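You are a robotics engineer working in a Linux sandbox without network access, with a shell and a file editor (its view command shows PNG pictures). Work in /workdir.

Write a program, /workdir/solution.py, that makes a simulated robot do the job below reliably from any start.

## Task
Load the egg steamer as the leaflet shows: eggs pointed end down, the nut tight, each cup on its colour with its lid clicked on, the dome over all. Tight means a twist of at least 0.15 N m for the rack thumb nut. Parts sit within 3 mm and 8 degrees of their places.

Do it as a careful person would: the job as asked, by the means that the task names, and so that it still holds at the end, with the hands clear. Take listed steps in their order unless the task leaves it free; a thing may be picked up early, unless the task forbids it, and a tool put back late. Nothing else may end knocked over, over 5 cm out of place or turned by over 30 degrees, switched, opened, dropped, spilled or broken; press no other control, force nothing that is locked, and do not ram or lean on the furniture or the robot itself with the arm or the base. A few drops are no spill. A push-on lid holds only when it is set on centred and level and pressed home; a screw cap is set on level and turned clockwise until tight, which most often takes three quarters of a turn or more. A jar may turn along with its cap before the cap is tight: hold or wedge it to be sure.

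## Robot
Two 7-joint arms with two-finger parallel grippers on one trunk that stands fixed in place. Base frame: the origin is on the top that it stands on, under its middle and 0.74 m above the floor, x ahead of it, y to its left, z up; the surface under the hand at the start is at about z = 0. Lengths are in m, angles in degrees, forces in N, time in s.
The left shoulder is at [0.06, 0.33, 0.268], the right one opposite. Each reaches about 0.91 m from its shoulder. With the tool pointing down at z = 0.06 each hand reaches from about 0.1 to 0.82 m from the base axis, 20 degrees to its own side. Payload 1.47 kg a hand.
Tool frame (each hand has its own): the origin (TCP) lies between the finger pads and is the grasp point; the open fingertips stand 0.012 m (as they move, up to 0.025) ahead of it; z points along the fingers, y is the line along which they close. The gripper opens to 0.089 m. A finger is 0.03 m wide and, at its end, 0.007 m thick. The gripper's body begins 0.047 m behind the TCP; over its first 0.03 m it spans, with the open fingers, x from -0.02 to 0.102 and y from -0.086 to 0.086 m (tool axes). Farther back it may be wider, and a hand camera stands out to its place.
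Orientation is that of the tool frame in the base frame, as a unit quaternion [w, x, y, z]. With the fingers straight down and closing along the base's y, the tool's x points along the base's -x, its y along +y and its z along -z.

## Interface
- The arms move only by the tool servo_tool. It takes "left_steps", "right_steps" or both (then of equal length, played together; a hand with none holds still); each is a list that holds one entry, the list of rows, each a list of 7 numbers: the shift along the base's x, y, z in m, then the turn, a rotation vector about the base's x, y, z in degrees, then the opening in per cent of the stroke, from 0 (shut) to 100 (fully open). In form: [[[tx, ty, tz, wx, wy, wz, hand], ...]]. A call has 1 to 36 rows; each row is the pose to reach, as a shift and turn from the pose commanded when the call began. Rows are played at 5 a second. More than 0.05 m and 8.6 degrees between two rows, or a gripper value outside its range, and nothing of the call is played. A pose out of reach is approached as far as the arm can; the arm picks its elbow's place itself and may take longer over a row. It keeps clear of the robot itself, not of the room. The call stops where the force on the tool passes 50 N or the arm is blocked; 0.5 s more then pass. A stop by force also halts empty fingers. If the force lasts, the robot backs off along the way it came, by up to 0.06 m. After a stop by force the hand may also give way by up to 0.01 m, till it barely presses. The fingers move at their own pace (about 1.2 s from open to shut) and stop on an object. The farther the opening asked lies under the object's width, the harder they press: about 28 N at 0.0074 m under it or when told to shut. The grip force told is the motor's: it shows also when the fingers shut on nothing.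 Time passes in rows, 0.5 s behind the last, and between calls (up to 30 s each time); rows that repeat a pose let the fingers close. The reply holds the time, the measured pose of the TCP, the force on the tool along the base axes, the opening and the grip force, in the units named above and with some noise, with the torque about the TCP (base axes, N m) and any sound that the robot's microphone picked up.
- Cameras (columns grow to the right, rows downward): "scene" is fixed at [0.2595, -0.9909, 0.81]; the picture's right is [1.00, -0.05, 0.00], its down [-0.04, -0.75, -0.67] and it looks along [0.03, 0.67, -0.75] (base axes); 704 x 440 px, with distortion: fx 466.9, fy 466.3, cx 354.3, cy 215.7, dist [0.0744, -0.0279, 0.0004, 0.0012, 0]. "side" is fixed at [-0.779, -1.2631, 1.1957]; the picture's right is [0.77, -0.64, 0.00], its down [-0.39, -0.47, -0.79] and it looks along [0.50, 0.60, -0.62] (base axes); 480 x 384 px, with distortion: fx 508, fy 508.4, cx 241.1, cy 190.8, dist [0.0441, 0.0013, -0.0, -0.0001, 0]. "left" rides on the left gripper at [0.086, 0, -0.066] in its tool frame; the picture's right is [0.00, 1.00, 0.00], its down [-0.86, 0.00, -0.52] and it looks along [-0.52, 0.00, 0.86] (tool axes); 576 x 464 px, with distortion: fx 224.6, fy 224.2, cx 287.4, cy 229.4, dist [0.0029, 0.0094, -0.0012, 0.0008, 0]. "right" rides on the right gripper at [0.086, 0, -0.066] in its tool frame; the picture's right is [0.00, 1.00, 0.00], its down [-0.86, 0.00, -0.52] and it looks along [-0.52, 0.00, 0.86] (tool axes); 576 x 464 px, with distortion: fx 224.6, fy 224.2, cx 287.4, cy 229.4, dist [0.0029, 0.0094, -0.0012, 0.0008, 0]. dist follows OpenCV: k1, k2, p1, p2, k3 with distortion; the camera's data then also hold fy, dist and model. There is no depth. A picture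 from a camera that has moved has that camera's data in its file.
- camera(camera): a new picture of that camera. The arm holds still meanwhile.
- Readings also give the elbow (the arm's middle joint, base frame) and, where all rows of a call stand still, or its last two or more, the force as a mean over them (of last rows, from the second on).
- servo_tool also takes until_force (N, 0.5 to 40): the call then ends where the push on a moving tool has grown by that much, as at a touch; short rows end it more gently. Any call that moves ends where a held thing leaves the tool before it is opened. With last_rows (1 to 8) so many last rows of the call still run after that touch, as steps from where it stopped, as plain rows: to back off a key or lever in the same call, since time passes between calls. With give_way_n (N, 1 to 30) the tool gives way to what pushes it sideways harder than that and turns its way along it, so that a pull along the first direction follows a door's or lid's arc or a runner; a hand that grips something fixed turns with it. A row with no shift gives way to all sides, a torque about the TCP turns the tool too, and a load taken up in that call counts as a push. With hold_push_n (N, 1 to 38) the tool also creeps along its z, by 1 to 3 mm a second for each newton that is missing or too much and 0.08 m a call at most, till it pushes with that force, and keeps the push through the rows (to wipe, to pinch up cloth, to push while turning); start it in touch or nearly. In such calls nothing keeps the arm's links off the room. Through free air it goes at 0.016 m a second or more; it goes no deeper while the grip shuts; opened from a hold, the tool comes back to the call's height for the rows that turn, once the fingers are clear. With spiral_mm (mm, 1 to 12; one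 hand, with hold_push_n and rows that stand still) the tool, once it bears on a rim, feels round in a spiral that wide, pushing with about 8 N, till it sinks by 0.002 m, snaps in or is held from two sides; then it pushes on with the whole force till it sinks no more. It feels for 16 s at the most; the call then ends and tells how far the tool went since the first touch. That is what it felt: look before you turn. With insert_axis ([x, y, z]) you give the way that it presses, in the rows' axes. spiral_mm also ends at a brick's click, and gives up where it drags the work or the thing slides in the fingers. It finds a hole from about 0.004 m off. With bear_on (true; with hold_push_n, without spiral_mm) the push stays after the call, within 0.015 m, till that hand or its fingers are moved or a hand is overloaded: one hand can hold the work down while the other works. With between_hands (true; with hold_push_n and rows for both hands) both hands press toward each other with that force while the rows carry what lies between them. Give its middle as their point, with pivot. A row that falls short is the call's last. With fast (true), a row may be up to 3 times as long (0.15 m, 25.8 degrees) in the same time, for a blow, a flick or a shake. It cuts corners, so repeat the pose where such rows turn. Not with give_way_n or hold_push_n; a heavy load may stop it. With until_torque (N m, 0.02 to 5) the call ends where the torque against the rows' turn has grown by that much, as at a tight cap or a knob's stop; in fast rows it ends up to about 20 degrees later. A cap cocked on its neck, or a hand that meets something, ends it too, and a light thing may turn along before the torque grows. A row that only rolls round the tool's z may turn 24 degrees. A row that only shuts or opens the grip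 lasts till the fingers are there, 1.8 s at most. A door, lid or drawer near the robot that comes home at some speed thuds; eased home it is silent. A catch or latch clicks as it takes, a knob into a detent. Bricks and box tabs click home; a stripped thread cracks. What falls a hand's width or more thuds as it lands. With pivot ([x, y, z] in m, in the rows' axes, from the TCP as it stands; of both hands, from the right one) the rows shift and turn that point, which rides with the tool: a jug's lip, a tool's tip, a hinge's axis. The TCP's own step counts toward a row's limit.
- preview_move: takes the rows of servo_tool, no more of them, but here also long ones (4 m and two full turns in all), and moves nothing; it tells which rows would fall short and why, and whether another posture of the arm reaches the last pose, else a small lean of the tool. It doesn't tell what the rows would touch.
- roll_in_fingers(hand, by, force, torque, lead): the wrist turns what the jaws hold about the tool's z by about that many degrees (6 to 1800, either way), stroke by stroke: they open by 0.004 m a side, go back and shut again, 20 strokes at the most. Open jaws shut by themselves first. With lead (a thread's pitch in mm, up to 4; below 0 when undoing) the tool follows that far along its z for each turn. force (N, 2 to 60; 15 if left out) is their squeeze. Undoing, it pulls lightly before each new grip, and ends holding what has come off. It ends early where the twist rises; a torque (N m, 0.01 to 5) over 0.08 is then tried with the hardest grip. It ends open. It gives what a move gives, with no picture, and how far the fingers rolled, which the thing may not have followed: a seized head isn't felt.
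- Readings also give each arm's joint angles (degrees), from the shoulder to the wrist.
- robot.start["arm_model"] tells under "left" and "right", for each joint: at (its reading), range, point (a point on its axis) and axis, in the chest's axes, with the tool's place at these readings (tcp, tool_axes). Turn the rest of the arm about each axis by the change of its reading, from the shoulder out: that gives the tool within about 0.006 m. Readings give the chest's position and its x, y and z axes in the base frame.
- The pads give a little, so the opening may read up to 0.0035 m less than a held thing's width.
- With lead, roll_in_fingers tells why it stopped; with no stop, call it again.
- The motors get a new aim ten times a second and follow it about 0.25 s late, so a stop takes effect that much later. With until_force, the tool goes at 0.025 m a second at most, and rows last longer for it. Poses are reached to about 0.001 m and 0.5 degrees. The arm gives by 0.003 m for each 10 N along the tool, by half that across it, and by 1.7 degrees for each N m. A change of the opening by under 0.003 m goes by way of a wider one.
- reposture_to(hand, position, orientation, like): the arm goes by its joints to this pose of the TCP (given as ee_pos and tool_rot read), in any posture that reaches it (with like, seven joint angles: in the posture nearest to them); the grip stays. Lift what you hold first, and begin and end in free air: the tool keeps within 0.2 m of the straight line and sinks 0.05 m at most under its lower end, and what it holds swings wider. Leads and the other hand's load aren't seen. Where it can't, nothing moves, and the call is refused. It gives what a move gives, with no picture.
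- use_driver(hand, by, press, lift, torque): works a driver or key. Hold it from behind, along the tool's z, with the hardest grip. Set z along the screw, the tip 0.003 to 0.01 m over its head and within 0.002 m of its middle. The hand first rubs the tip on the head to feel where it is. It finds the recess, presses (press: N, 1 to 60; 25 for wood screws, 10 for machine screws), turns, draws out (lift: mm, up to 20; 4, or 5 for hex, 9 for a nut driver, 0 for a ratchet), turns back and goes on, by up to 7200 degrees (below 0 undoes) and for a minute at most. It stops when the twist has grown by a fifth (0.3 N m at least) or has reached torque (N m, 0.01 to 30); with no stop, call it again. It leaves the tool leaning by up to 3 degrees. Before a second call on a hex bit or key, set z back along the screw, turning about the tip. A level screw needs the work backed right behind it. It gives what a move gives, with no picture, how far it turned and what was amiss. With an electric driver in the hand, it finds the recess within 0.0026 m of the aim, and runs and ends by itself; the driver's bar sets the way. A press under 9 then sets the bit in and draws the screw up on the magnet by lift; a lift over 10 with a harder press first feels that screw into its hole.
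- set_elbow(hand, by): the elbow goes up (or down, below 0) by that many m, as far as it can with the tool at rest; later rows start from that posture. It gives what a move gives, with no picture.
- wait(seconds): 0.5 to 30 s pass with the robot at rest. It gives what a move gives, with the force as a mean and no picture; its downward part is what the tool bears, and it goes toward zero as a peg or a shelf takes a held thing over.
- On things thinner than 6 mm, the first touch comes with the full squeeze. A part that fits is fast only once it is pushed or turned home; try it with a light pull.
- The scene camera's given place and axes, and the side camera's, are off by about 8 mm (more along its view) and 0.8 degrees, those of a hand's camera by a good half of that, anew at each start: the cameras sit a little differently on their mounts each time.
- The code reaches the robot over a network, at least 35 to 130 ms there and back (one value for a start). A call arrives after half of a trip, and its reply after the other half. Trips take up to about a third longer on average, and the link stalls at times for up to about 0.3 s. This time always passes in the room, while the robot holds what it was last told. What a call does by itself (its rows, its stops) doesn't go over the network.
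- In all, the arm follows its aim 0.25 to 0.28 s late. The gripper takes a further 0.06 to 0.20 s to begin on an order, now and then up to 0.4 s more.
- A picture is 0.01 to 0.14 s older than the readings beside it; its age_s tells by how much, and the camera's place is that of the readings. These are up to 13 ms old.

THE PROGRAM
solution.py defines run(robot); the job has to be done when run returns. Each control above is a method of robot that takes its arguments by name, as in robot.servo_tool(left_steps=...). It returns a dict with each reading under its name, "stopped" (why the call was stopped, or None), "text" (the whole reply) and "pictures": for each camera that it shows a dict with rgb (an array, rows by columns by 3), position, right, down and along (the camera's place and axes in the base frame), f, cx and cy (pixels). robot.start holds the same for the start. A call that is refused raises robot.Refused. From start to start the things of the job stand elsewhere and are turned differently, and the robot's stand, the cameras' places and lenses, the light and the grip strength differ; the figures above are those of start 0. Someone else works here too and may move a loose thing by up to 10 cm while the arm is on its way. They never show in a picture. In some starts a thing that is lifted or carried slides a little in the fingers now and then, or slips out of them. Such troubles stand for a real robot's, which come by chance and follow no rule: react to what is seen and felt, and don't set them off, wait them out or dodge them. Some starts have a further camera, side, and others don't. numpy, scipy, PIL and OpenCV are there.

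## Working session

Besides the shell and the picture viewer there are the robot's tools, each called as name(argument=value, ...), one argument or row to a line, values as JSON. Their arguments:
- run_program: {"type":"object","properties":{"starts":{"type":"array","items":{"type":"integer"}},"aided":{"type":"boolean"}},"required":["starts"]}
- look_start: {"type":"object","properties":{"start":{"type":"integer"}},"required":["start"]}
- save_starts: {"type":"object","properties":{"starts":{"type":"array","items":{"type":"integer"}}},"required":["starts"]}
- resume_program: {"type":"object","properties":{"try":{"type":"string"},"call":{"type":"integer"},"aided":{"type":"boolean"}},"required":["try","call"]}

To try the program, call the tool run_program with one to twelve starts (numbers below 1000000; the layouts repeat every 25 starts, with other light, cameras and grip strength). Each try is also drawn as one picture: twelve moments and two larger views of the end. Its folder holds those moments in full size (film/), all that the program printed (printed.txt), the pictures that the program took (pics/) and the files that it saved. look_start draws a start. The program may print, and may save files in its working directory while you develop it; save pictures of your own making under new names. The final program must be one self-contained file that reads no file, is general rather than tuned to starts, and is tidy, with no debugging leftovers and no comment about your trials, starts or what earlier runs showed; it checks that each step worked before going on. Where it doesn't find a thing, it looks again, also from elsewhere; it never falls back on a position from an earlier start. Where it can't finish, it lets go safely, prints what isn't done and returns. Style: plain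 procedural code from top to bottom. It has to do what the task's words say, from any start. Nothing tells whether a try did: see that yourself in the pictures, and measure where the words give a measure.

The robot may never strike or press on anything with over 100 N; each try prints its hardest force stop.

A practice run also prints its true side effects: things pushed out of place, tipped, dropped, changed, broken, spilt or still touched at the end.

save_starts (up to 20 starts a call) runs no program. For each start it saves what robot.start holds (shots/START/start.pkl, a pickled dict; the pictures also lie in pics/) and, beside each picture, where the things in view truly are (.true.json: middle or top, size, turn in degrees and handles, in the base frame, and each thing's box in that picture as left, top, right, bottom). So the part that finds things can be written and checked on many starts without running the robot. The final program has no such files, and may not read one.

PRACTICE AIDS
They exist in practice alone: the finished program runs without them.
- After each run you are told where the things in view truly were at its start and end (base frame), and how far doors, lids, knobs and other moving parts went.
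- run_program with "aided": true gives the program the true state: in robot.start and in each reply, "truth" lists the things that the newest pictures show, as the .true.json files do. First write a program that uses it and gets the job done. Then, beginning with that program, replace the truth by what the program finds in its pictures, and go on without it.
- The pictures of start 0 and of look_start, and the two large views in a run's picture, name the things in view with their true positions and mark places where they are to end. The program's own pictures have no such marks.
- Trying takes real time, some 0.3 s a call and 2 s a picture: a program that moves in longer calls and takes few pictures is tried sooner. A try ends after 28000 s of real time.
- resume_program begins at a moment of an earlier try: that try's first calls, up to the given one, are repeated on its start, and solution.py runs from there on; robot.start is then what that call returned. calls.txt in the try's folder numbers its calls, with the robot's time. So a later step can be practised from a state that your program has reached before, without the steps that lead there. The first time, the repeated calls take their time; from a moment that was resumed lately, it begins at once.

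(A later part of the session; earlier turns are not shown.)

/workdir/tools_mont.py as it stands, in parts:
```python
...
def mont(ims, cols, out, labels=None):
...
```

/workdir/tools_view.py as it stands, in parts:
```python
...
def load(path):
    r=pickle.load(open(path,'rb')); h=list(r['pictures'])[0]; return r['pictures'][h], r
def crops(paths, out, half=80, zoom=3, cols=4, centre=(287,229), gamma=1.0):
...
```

```bash
cd /workdir; cat /tmp/reach.py; cat dev_core.py; cat tools_mont.py; cat tools_view.py; ls runs/013_start2
```

```text
def arm_shape(hand, poses):
    axis = tool_axes(poses)[..., 2]
    hinge = poses[..., :3] - 0.2468 * axis - SHOULDER[hand]
    forearm = toward(bearing(hinge))
    for _ in range(4):
        wrist = hinge - 0.076 * unit(forearm - axis * (forearm * axis).sum(-1, keepdims=True))
        span = np.linalg.norm(wrist, axis=-1)
        bend = np.arccos(np.clip((span**2 + 0.3512**2 - 0.2977**2) / (2 * span * 0.3512), -1, 1))
        slope = np.arctan2(wrist[..., 2], flat_length(wrist)) - bend - np.radians(12.75)
        forearm = toward(bearing(wrist)) * np.cos(slope)[..., None] + np.sin(slope)[..., None] * UP[:3]
    return span, np.degrees(np.arccos((forearm * axis).sum(-1))), wrist, hinge
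import numpy as np, cv2, pickle, glob
from scipy.spatial.transform import Rotation as Rot
from scipy.optimize import least_squares
from tools_mont import mont
np.set_printoptions(precision=4,suppress=True,linewidth=160)
def Rz(d):
    c,s=np.cos(np.radians(d)),np.sin(np.radians(d)); return np.array([[c,-s,0],[s,c,0],[0,0,1.]])
def loadv(path):
    r=pickle.load(open(path,'rb')); h=list(r['pictures'])[0]; p=dict(r['pictures'][h]); p['hand']=h; p['reading']=r.get('reading'); p['name']=path.split('/')[-1][:-4]
    p['img']=cv2.GaussianBlur(p['rgb'].astype(np.float32),(0,0),0.6)
    R=np.array([p['right'],p['down'],p['along']]).T; u,s,vt=np.linalg.svd(R); p['R0']=u@vt
    return p
def cam(v,he):
    return v['position']+v['R0']@he[:3], v['R0']@cv2.Rodrigues(np.array(he[3:6],float))[0]
def proj(v,he,P):
    c,R=cam(v,he); Q=(P-c)@R; x=Q[...,0]/Q[...,2]; y=Q[...,1]/Q[...,2]
    k1,k2,p1,p2,k3=v['dist']; r2=x*x+y*y; d=1+r2*(k1+r2*(k2+r2*k3))
    s=1+(he[6] if len(he)>6 else 0)
    return np.stack([v['cx']+s*v['f']*(x*d+2*p1*x*y+p2*(r2+2*x*x)), v['cy']+s*v['fy']*(y*d+p1*(r2+2*y*y)+2*p2*x*y)],-1)
def samp(img,uv):
    sh=uv.shape[:-1]; uv=uv.reshape(-1,sh[-1],2).astype(np.float32)
    o=cv2.remap(img,uv[...,0],uv[...,1],cv2.INTER_CUBIC,borderMode=cv2.BORDER_REPLICATE)
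    return o.reshape(*sh,-1)
def top(v,he,c,z,half,res,yaw=0):
    g=np.arange(-half,half,res); X,Y=np.meshgrid(g,-g)
    P=np.stack([X,Y,X*0],-1)@Rz(yaw).T+[c[0],c[1],z]
    return np.clip(samp(v['rgb'].astype(np.float32),proj(v,he,P)),0,255).astype(np.uint8)[...,::-1].copy()
def circ(r,z,n=48,c=(0,0)):
    a=np.arange(n)*2*np.pi/n
    return np.stack([c[0]+r*np.cos(a),c[1]+r*np.sin(a),a*0+z],-1), np.stack([-np.sin(a),np.cos(a),a*0],-1)
def seg(a,b,n=6):
    a=np.array(a,float);b=np.array(b,float); t=(np.arange(n)+.5)/n*0.8+0.1
    return a+t[:,None]*(b-a), np.tile((b-a)/np.linalg.norm(b-a),(n,1))
def edges(v,he,P,T,w,chan=None):
    uv=proj(v,he,P); t=proj(v,he,P+T*1e-4)-uv; t/=np.linalg.norm(t,axis=1)[:,None]+1e-12
    n=np.stack([t[:,1],-t[:,0]],-1); s=np.arange(-w-1,w+1.01,0.25)
    pr=sum(samp(v['img'],uv[:,None]+n[:,None]*s[None,:,None]+k*t[:,None]) for k in(-1,0,1))/3
    d=pr[:,4:]-pr[:,:-4]; s=s[2:-2]
    m=np.linalg.norm(d,axis=2) if chan is None else np.einsum('nsc,nc->ns',d,chan)
    pk=(m[:,1:-1]>=m[:,:-2])&(m[:,1:-1]>m[:,2:])
    sc=np.where(pk,m[:,1:-1]*np.exp(-0.5*(s[1:-1]/w)**2),0)
    k=sc.argmax(1)+1; i=np.arange(len(P)); a,b,c=m[i,k-1],m[i,k],m[i,k+1]
    off=s[k]+0.25*np.clip(0.5*(a-c)/(a-2*b+c-1e-9),-1,1)
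    ok=(sc.max(1)>3)&(uv[:,0]>5)&(uv[:,0]<570)&(uv[:,1]>5)&(uv[:,1]<380)
    return uv+n*off[:,None],n,ok,b
def overlay(v,he,P,zoom=4,pts=None,gamma=1.):
    uv=proj(v,he,P); lo=np.maximum(uv.min(0)-8,0).astype(int); hi=np.minimum(uv.max(0)+8,[576,464]).astype(int)
    im=(255*(v['rgb'][lo[1]:hi[1],lo[0]:hi[0],::-1]/255.)**gamma).astype(np.uint8)
    im=cv2.resize(im,None,fx=zoom,fy=zoom,interpolation=cv2.INTER_CUBIC)
    for q in uv: cv2.circle(im,tuple(np.round(((q-lo+.5)*zoom-.5)*16).astype(int)),16,(255,0,255),-1,cv2.LINE_AA,4)
    if pts is not None:
        for q in pts: cv2.circle(im,tuple(np.round(((q-lo+.5)*zoom-.5)*16).astype(int)),12,(0,255,255),-1,cv2.LINE_AA,4)
    return im
import sys, cv2, numpy as np
def mont(ims, cols, out, labels=None):
    h=max(i.shape[0] for i in ims); w=max(i.shape[1] for i in ims)
    rows=(len(ims)+cols-1)//cols
    M=np.zeros((rows*h,cols*w,3),np.uint8)
    for k,i in enumerate(ims):
        i=i.copy()
        if labels: cv2.putText(i,str(labels[k]),(5,20),0,0.7,(0,255,255),2)
        M[k//cols*h:k//cols*h+i.shape[0],k%cols*w:k%cols*w+i.shape[1]]=i
    cv2.imwrite(out,M)
import pickle, cv2, numpy as np, glob, sys
from tools_mont import mont
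def load(path):
    r=pickle.load(open(path,'rb')); h=list(r['pictures'])[0]; return r['pictures'][h], r
def crops(paths, out, half=80, zoom=3, cols=4, centre=(287,229), gamma=1.0):
    ims=[]
    for p in paths:
        im=load(p)[0]['rgb'][...,::-1]
        x,y=centre
        c=im[max(0,y-half):y+half,max(0,x-half):x+half]
        c=(255*(c/255.)**gamma).astype(np.uint8)
        ims.append(cv2.resize(c,None,fx=zoom,fy=zoom,interpolation=cv2.INTER_CUBIC))
    mont(ims,cols,out,[p.split('/')[-1][:-4] for p in paths])
calls.txt
film
film.png
lb0.pkl
lb1.pkl
lc0.pkl
lc1.pkl
lc2.pkl
lc3.pkl
lcr.pkl
lnu.pkl
log.txt
lpo.pkl
ls-25.pkl
ls-60.pkl
ls-75.pkl
ls10.pkl
pics
prev.pkl
printed.txt
rc0.pkl
rc1.pkl
rc2.pkl
rc3.pkl
rdo.pkl
rli.pkl
rs-10.pkl
rs-45.pkl
rs-80.pkl
rs25.pkl
solution.py
```

```bash
cd /workdir; cat dev_ba.py; cat dev_dims.py; python3 - <<'E'
from tools_view import *
for s in (2,):
    names=['rs-10','rs25','rs-45','rs-80','ls10','ls-25','ls-60','ls-75','lb0']
    ims=[load(f'runs/013_start{s}/{n}.pkl')[0]['rgb'][...,::-1] for n in names]
    mont(ims,3,'tmp/m.png',names)
E
```

```text
from dev_core import *
import sys
d='runs/007_start0/'
def hubedges(hx,hy,z):
    L=[seg((-hx,-hy,z),(hx,-hy,z)),seg((hx,-hy,z),(hx,hy,z)),seg((hx,hy,z),(-hx,hy,z)),seg((-hx,hy,z),(-hx,-hy,z))]
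    return np.concatenate([l[0] for l in L]),np.concatenate([l[1] for l in L])
X=dict(Ltx=0,Lty=0,Ltz=0.005,Lrx=0,Lry=0,Lrz=0,Ls=0,Rtx=0,Rty=-0.003,Rtz=-0.005,Rrx=0,Rry=0,Rrz=0,Rs=0,
 crx=.36,cry=.268,cra=-119,erx=.398,ery=.052,era=-58,
 crR=.052,crro=.0285,crz=.01,crri=.024,crzi=.003,crp=.077,crpz=.003,crhx=.013,crhy=.0095,crhz=.02,
 erR=.054,erro=.022,erz=.02,erp=.078,erpz=.003,erhx=.013,erhy=.0095,erhz=.02)
def he(X,h): h=h[0].upper(); return np.array([X[h+k] for k in('tx','ty','tz','rx','ry','rz','s')])
def model(X,o):
    L=[]
    if o=='cr':
        for k in range(4):
            c=X['crR']*np.array([np.cos(np.radians(45+90*k)),np.sin(np.radians(45+90*k))])
            L.append((*circ(X['crro'],X['crz'],32,c),'far')); L.append((*circ(X['crri'],X['crzi'],32,c),'far'))
        L.append((*circ(X['crp'],X['crpz'],64),'plate')); L.append((*hubedges(X['crhx'],X['crhy'],X['crhz']),'hub'))
    else:
        for k in range(6):
            c=X['erR']*np.array([np.cos(np.radians(60*k)),np.sin(np.radians(60*k))])
            L.append((*circ(X['erro'],X['erz'],32,c),'all'))
        L.append((*circ(X['erp'],X['erpz'],64),'plate')); L.append((*hubedges(X['erhx'],X['erhy'],X['erhz']),'hub'))
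    R=Rz(X[o+'a']); P=np.concatenate([l[0] for l in L])@R.T+[X[o+'x'],X[o+'y'],0]; T=np.concatenate([l[1] for l in L])@R.T
    return P,T,np.concatenate([[l[2]]*len(l[0]) for l in L])
def visible(v,X,o,P,T,kind):
    c,_=cam(v,he(X,v['hand'])); N=np.stack([T[:,1],-T[:,0]],-1); d=c-P; s=(N*d[:,:2]).sum(1)/d[:,2]
    ok=np.where(kind=='far',s<0.05,True)
    R=Rz(X[o+'a'])
    for zz in np.linspace(0.003,0.01 if o=='cr' else 0.02,4):
        Q=(P+d*((zz-P[:,2])/d[:,2])[:,None]-[X[o+'x'],X[o+'y'],0])@R
        for k in range(4 if o=='cr' else 6):
            a=np.radians(45+90*k if o=='cr' else 60*k)
            ok&=~((kind=='plate')&(np.hypot(Q[:,0]-X[o+'R']*np.cos(a),Q[:,1]-X[o+'R']*np.sin(a))<X[o+'ro']+.002))
    return ok
V=[(loadv(f),f.split('/')[-1][1:3]) for f in sorted(glob.glob(d+'?[ce]r*.pkl'))]
def solve(X,free,w,fs=0.3):
    M=[]
    for v,o in V:
        P,T,kind=model(X,o); q,n,ok,b=edges(v,he(X,v['hand']),P,T,w); ok&=visible(v,X,o,P,T,kind); M.append((q,n,ok))
    def res(x,split=False):
        Y=dict(X,**dict(zip(free,x))); mm={o:model(Y,o)[0] for o in('cr','er')}
        r=[((proj(v,he(Y,v['hand']),mm[o][ok])-q[ok])*n[ok]).sum(1) for (v,o),(q,n,ok) in zip(V,M)]
        return r if split else np.concatenate(r)
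    s=least_squares(res,[X[k] for k in free],loss='cauchy',f_scale=fs,x_scale='jac',max_nfev=8)
    return dict(X,**dict(zip(free,s.x))),res(s.x,True),M
if __name__=='__main__':
    pose=[k for k in X if k[0] in'LR' and k[1]!='s']+['crx','cry','cra','erx','ery','era']
    for w in (8,6,4,3): X,r,M=solve(X,pose,w,w/4)
    dims=[k for k in X if k not in pose and k not in('Ls','Rs','erz')]
    for w in (2.5,2,1.5,1.5): X,r,M=solve(X,pose+dims,w)
    print({k:round(float(v),5) for k,v in X.items()}); print([(v['name'],round(float(np.median(np.abs(a))),2)) for (v,o),a in zip(V,r)])
    pickle.dump(X,open('tmp/X.pkl','wb'))
    X2,r,M2=solve(X,pose+dims+['Ls','Rs'],1.5); X2,r,M2=solve(X2,pose+dims+['Ls','Rs'],1.5)
    print({k:round(float(v),5) for k,v in X2.items()})
    # per-view pose
    VV=V
    for v,o in VV:
        V=[(v,o)]; Y,r,_=solve(X,[o+'x',o+'y',o+'a'],1.5); print(v['name'],np.round([(Y[o+'x']-X[o+'x'])*1e3,(Y[o+'y']-X[o+'y'])*1e3,Y[o+'a']-X[o+'a']],2),end='; ')
    V=VV
    ims=[]
    for i in (2,6,11,18):
        v,o=V[i]; P,T,k=model(X,o); ims.append(overlay(v,he(X,v['hand']),P[M[i][2]],3))
    mont(ims,2,'tmp/m0.png')
from dev_core import *
import sys
X0=pickle.load(open('tmp/X.pkl','rb'))
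def HE(h):
    h=h[0].upper(); e=np.array([X0[h+k] for k in('tx','ty','tz','rx','ry','rz')]); e[:3]+=0.0006*np.array([0,-0.517,0.856]); return e
d='runs/007_start0/'
def ring(C,r,z,side='all',n=48):
    P,T=circ(r,z,n); s=(P[:,:2]*(C-P)[:,:2]).sum(1)/r/np.abs(C[2]-z)
    return P,T,{'all':s>-99,'near':s>0.06,'far':s<-0.0}[side]
def wall(C,r,z0,z1,n=6):
    D=np.hypot(C[0],C[1]); az=np.arctan2(C[1],C[0]); ph=np.arccos(min(r/D,1))
    L=[seg((r*np.cos(az+s*ph),r*np.sin(az+s*ph),z0),(r*np.cos(az+s*ph),r*np.sin(az+s*ph),z1),n) for s in(-1,1)]
    return np.concatenate([l[0] for l in L]),np.concatenate([l[1] for l in L]),np.full(2*n,D>r*1.3)
def body(C,r,z,n=48):
    D=np.hypot(C[0],C[1]); az=np.arctan2(C[1],C[0]); dr=np.gradient(r,z); g=r-dr*(z-C[2])
    ph=np.arange(n)*2*np.pi/n; zz=np.interp(-D*np.cos(ph),-g,z); rr=np.interp(zz,z,r); dd=np.interp(zz,z,dr)
    P=np.stack([rr*np.cos(az+ph),rr*np.sin(az+ph),zz],-1); N=np.stack([np.cos(az+ph),np.sin(az+ph),-dd],-1)
    T=np.cross(C-P,N); return P,T/np.linalg.norm(T,axis=1)[:,None],zz>0.022
def box(C,hx,hy,z0,z1,top='all',bottom=True):
    c=[(-hx,-hy),(hx,-hy),(hx,hy),(-hx,hy)]; vis=[C[1]<-hy,C[0]>hx,C[1]>hy,C[0]<-hx]; L=[]
    for k in range(4):
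        a,b=c[k],c[(k+1)%4]
        if top: L.append((*seg((*a,z1),(*b,z1)),np.full(6,top=='all' or not vis[k])))
        if bottom: L.append((*seg((*a,z0),(*b,z0)),np.full(6,vis[k])))
        L.append((*seg((*a,z0),(*a,z1)),np.full(6,vis[k]!=vis[k-1])))
    return [np.concatenate([l[i] for l in L]) for i in range(3)]
def fitdims(names,X,model,stages,out=None,zoom=4,gamma=1,show=None,cols=4):
    V=[loadv(d+n+'.pkl') for n in names]
    def mod(X,v):
        R=Rz(X.get('a',0)); t=np.array([X['x'],X['y'],0]); C=(cam(v,HE(v['hand']))[0]-t)@R
        L=model(X,C); return np.concatenate([l[0] for l in L])@R.T+t,np.concatenate([l[1] for l in L])@R.T,np.concatenate([l[2] for l in L])
    for free,w in stages:
        free=free.split() if free else list(X)
        M=[]
        for v in V:
            P,T,vis=mod(X,v); q,n,ok,b=edges(v,HE(v['hand']),P,T,w); M.append((q,n,ok&vis))
        def res(x):
            Y=dict(X,**dict(zip(free,x)))
            return np.concatenate([((proj(v,HE(v['hand']),mod(Y,v)[0][ok])-q[ok])*n[ok]).sum(1) for v,(q,n,ok) in zip(V,M)])
        s=least_squares(res,[X[k] for k in free],loss='cauchy',f_scale=max(.3,w/5),x_scale='jac',max_nfev=8); X=dict(X,**dict(zip(free,s.x)))
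    print({k:round(float(v),5) for k,v in X.items()},np.median(np.abs(s.fun)).round(2))
    ims=[overlay(v,HE(v['hand']),mod(X,v)[0][mod(X,v)[2]],zoom,gamma=gamma) for v,m in zip(V,M)]
    return X,ims
if __name__=='__main__':
    S=[('x y',5),('x y',3),('',3),('',2),('',1.5),('',1.5)]
    A=[]
    X,ims=fitdims(['Lnu0','Lnu1','Lpo0'],dict(x=.203,y=.199,r=.013,h=.018,z0=0),lambda X,C:[ring(C,X['r'],X['h']),ring(C,X['r'],X['z0'],'near'),wall(C,X['r'],0,X['h'])],S,zoom=6); A+=ims[:2]
    X,ims=fitdims([f'Rcu{k}' for k in range(4)],dict(x=.236,y=-.449,r=.023,h=.03,r0=.023,ri=.021),lambda X,C:[ring(C,X['r'],X['h'],'far'),ring(C,X['ri'],X['h'],'near'),ring(C,X['r0'],0,'near'),wall(C,X['r'],0,X['h'])],S); A+=ims[:2]
    X,ims=fitdims([f'Rli{k}' for k in range(3)],dict(x=.246,y=-.61,r=.026,h=.01,z0=0),lambda X,C:[ring(C,X['r'],X['h']),ring(C,X['r'],X['z0'],'near')],[('x y',15),('x y',8)]+S); A+=ims[:2]
    def egg(X,C):
        t=np.linspace(-.995,.995,200); return [body(C,X['r']*np.sqrt(1-t*t)*(1+X['k']*t),X['z']+X['h']*t)]
    X,ims=fitdims([f'Leg{k}' for k in range(4)],dict(x=.221,y=.01,r=.0215,h=.0285,z=.0325,k=.1),egg,S,zoom=3); A+=ims[:3]
    def post(X,C): return [box(C,X['hx'],X['hy'],0,X['h']),box(C,X['tx'],X['ty'],X['h']+.003,X['th'],top=False,bottom=False),wall(C,X['r'],.069,.08),ring(C,X['r']*.8,X['top'],'far',16)]
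    X,ims=fitdims([f'Lpo{k}' for k in range(4)],dict(x=.123,y=.2,a=-76,hx=.013,hy=.0095,h=.048,tx=.008,ty=.0045,th=.06,r=.003,top=.082),post,[('x y a',5),('x y a',3)]+[('x y a hx hy h tx ty r top',w) for w in(3,3,2,1.5)],zoom=3,gamma=.6); A+=ims[1:3]
    def knob(X,C): return [ring(C,X['r'],X['h']),ring(C,X['r'],X['z0'],'near'),ring(C,X['rf'],X['zf'],'near'),ring(C,X['rr'],X['zr'],'near'),ring(C,X['rr'],0,'near')]
    X,ims=fitdims([f'Rdo{k}' for k in range(4)],dict(x=.457,y=-.43,r=.015,h=.149,z0=.137,rf=.017,zf=.125,rr=.084,zr=.008),knob,S,zoom=2); A+=ims[1:2]
    mont(A,6,'tmp/m0.png')
```

View /workdir/tmp/m.png

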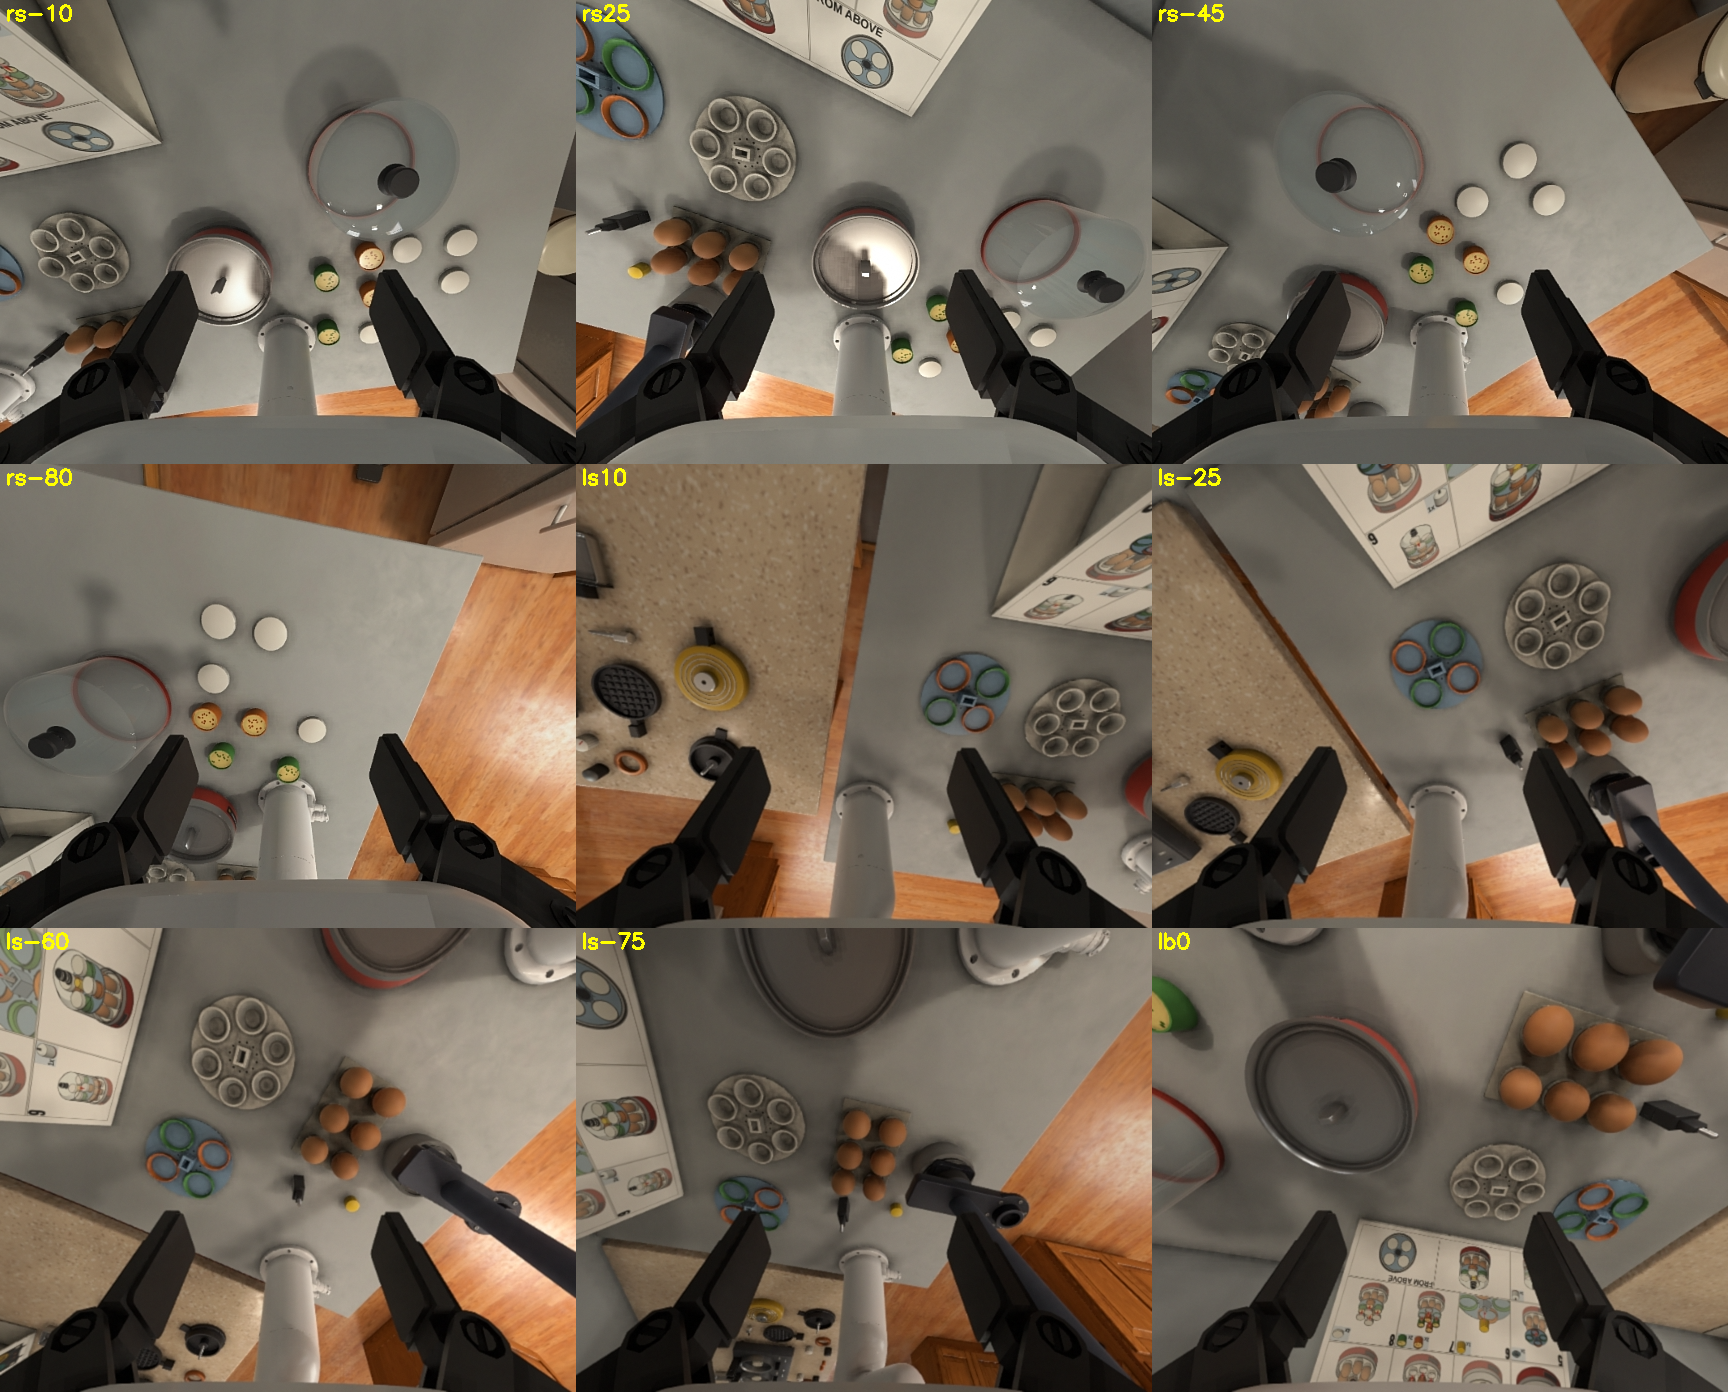

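```bash
cd /workdir; python3 - <<'E'
from tools_view import *
import os
ims=[];L=[]
for s in (1,3,4,5,6,7,8,9,10,11,15):
    for n in ('rs-45','ls-25'):
        ims.append(cv2.resize(load(f'runs/013_start{s}/{n}.pkl')[0]['rgb'][:390,:,::-1],None,fx=.7,fy=.7,interpolation=cv2.INTER_AREA)); L.append(f'{s} {n}')
mont(ims,4,'tmp/m.png',L)
E
```

```text
(no output)
```

View /workdir/tmp/m.png

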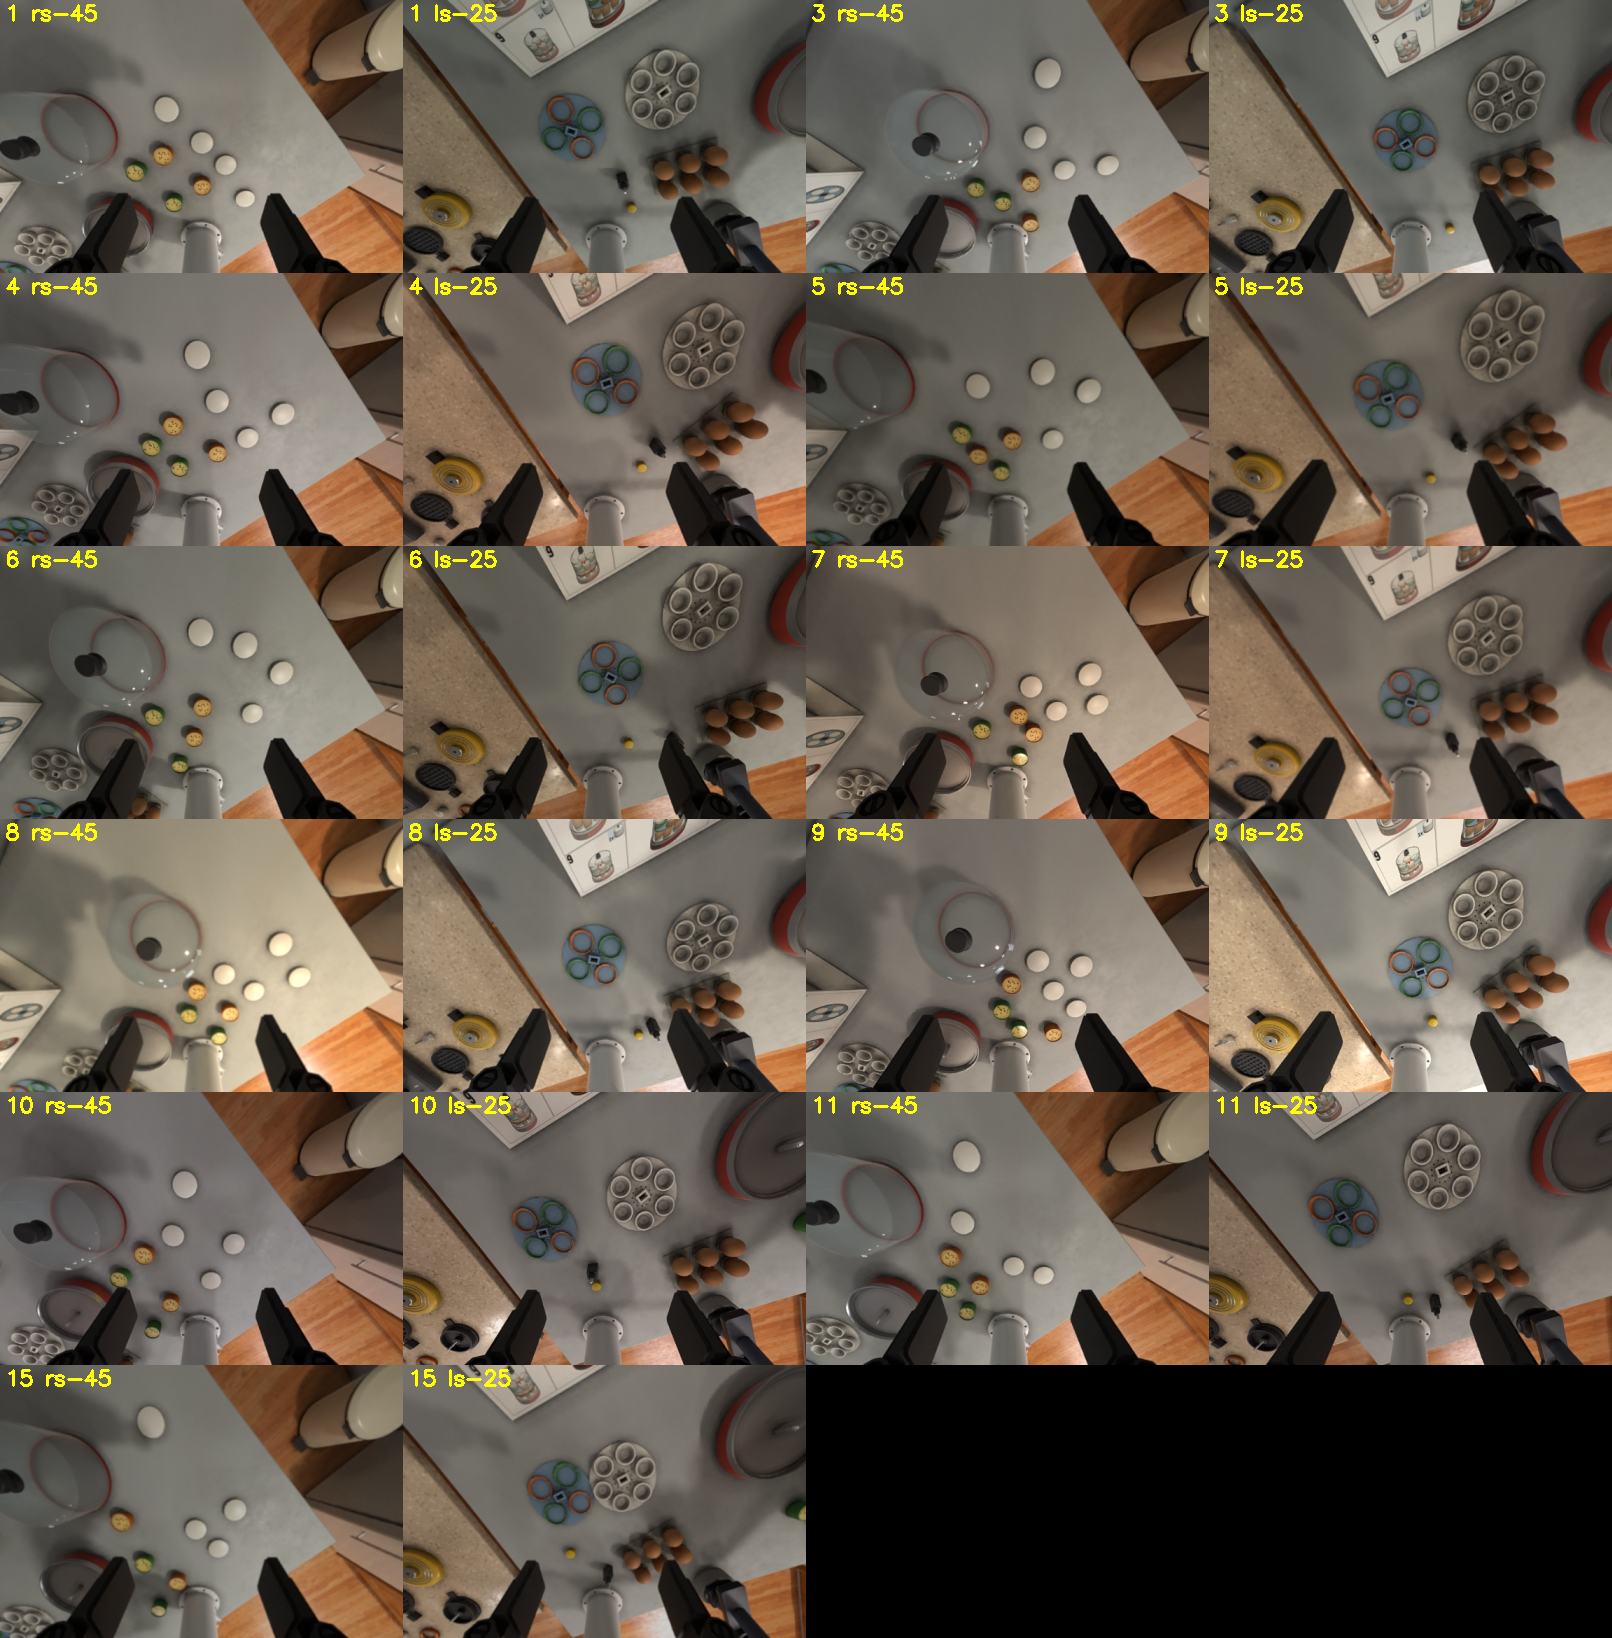

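```bash
cd /workdir; python3 - <<'E'
from tools_view import *
import os
ims=[];L=[]
for s in (10,8):
    for n in ('lc0','lc1','rc3','lb0','lb1','lcr','lpo','lnu','rdo','rli'):
        ims.append(cv2.resize(load(f'runs/013_start{s}/{n}.pkl')[0]['rgb'][:390,:,::-1],None,fx=.7,fy=.7,interpolation=cv2.INTER_AREA)); L.append(f'{s} {n}')
mont(ims,4,'tmp/m.png',L)
import pickle
r=pickle.load(open('runs/013_start10/lb0.pkl','rb'))
print(r.keys()); print({k:(v if k!='rgb' else v.shape) for k,v in r['pictures']['left'].items()}); print(r['truth'][:2]); print(r['reading'])
E
```

```text
dict_keys(['stopped', 'text', 'taken', 'truth', 'pictures', 'reading'])
{'position': array([ 0.2006, -0.2225,  0.2395]), 'right': array([-0.3637,  0.9315, -0.0018]), 'down': array([0.7004, 0.2748, 0.6587]), 'along': array([ 0.614 ,  0.2384, -0.7524]), 'f': 224.6, 'cx': 287.4, 'cy': 229.4, 'fy': 224.2, 'dist': array([ 0.0029,  0.0094, -0.0012,  0.0008,  0.    ]), 'model': 'radial', 'age_s': 0.022, 'rgb': (464, 576, 3)}
[{'name': 'egg steamer base', 'centre': [0.361, -0.162, 0.039], 'size': [0.18, 0.18, 0.078], 'yaw': -81.0, 'tilt': 0, 'foot_top_z': [0.0, 0.078]}, {'name': 'egg rack', 'centre': [0.384, 0.084, 0.01], 'size': [0.156, 0.156, 0.02], 'yaw': -76.0, 'tilt': 0, 'foot_top_z': [0.0, 0.02]}]
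{'stopped': None, 'text': "clock: 48.0\nleft_ee_pos: [0.2898, -0.1872, 0.1886]\nleft_tool_rot: [0.086, -0.184, 0.979, 0.015]\nleft_ft_force: [0.3, -0.8, 0.2]\nleft_moment: [0.02, -0.02, -0.02]\nleft_opening: 0.089\nleft_gripper_force: 0.1\nleft_joint angles: [52.8, 21.3, 19.8, 97.3, -19.0, 64.2, -78.8]\nleft_elbow: [0.1394, 0.1963, 0.5247]\nright_ee_pos: [0.1202, -0.6541, 0.3007]\nright_tool_rot: [0.055, 0.763, -0.641, 0.064]\nright_ft_force: [0.3, -0.1, -0.2]\nright_moment: [-0.02, 0.0, 0.01]\nright_opening: 0.0889\nright_gripper_force: 0.1\nright_joint angles: [-54.2, -40.4, -18.9, 140.2, -14.9, 69.4, 14.3]\nright_elbow: [-0.0421, -0.2158, 0.5229]\nleft joints allow a turn about the tool's z of: [100.0, -290.0]\nchest position: [0.0, -0.0003, 0.2678]\nchest axes: [[1.0, 0.0, 0.0], [0.0, 1.0, 0.0], [0.0, 0.0, 1.0]]", 'clock': 48.0, 'left_ee_pos': [0.2898, -0.1872, 0.1886], 'left_tool_rot': [0.086, -0.184, 0.979, 0.015], 'left_ft_force': [0.3, -0.8, 0.2], 'left_moment': [0.02, -0.02, -0.02], 'left_opening': 0.089, 'left_gripper_force': 0.1, 'left_joint angles': [52.8, 21.3, 19.8, 97.3, -19.0, 64.2, -78.8], 'left_elbow': [0.1394, 0.1963, 0.5247], 'right_ee_pos': [0.1202, -0.6541, 0.3007], 'right_tool_rot': [0.055, 0.763, -0.641, 0.064], 'right_ft_force': [0.3, -0.1, -0.2], 'right_moment': [-0.02, 0.0, 0.01], 'right_opening': 0.0889, 'right_gripper_force': 0.1, 'right_joint angles': [-54.2, -40.4, -18.9, 140.2, -14.9, 69.4, 14.3], 'right_elbow': [-0.0421, -0.2158, 0.5229], "left joints allow a turn about the tool's z of": [100.0, -290.0], 'chest position': [0.0, -0.0003, 0.2678], 'chest axes': [[1.0, 0.0, 0.0], [0.0, 1.0, 0.0], [0.0, 0.0, 1.0]]}
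```

View /workdir/tmp/m.png

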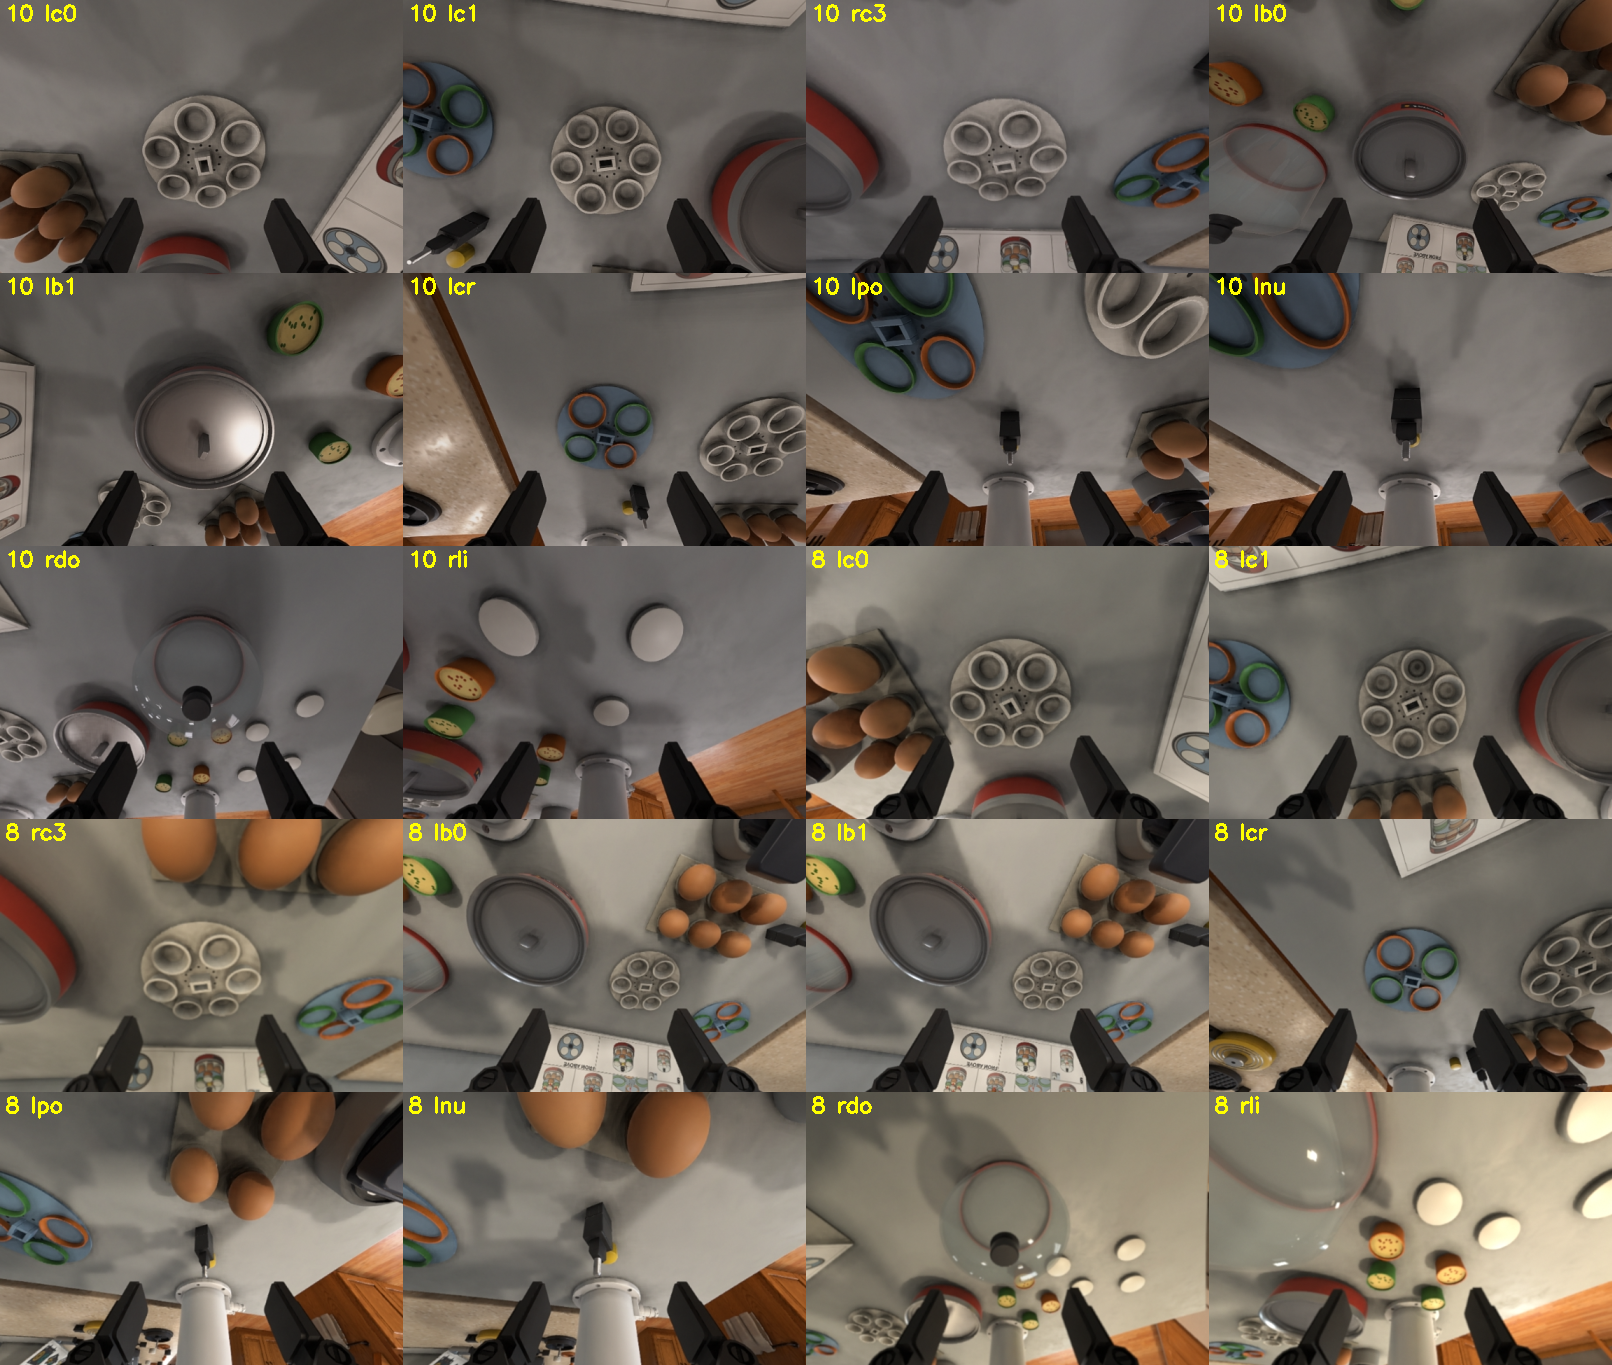

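```bash
cd /workdir; python3 - <<'E'
from tools_view import *
P=[f'runs/013_start{s}/{n}.pkl' for s,n in ((10,'lc1'),(8,'rc1'),(3,'lc2'),(7,'rc0'),(10,'lb0'),(10,'lb1'),(11,'lb0'),(15,'lb1'))]
crops(P,'tmp/m.png',half=105,zoom=2,cols=4,centre=(287,225),gamma=.8)
E
```

```text
(no output)
```

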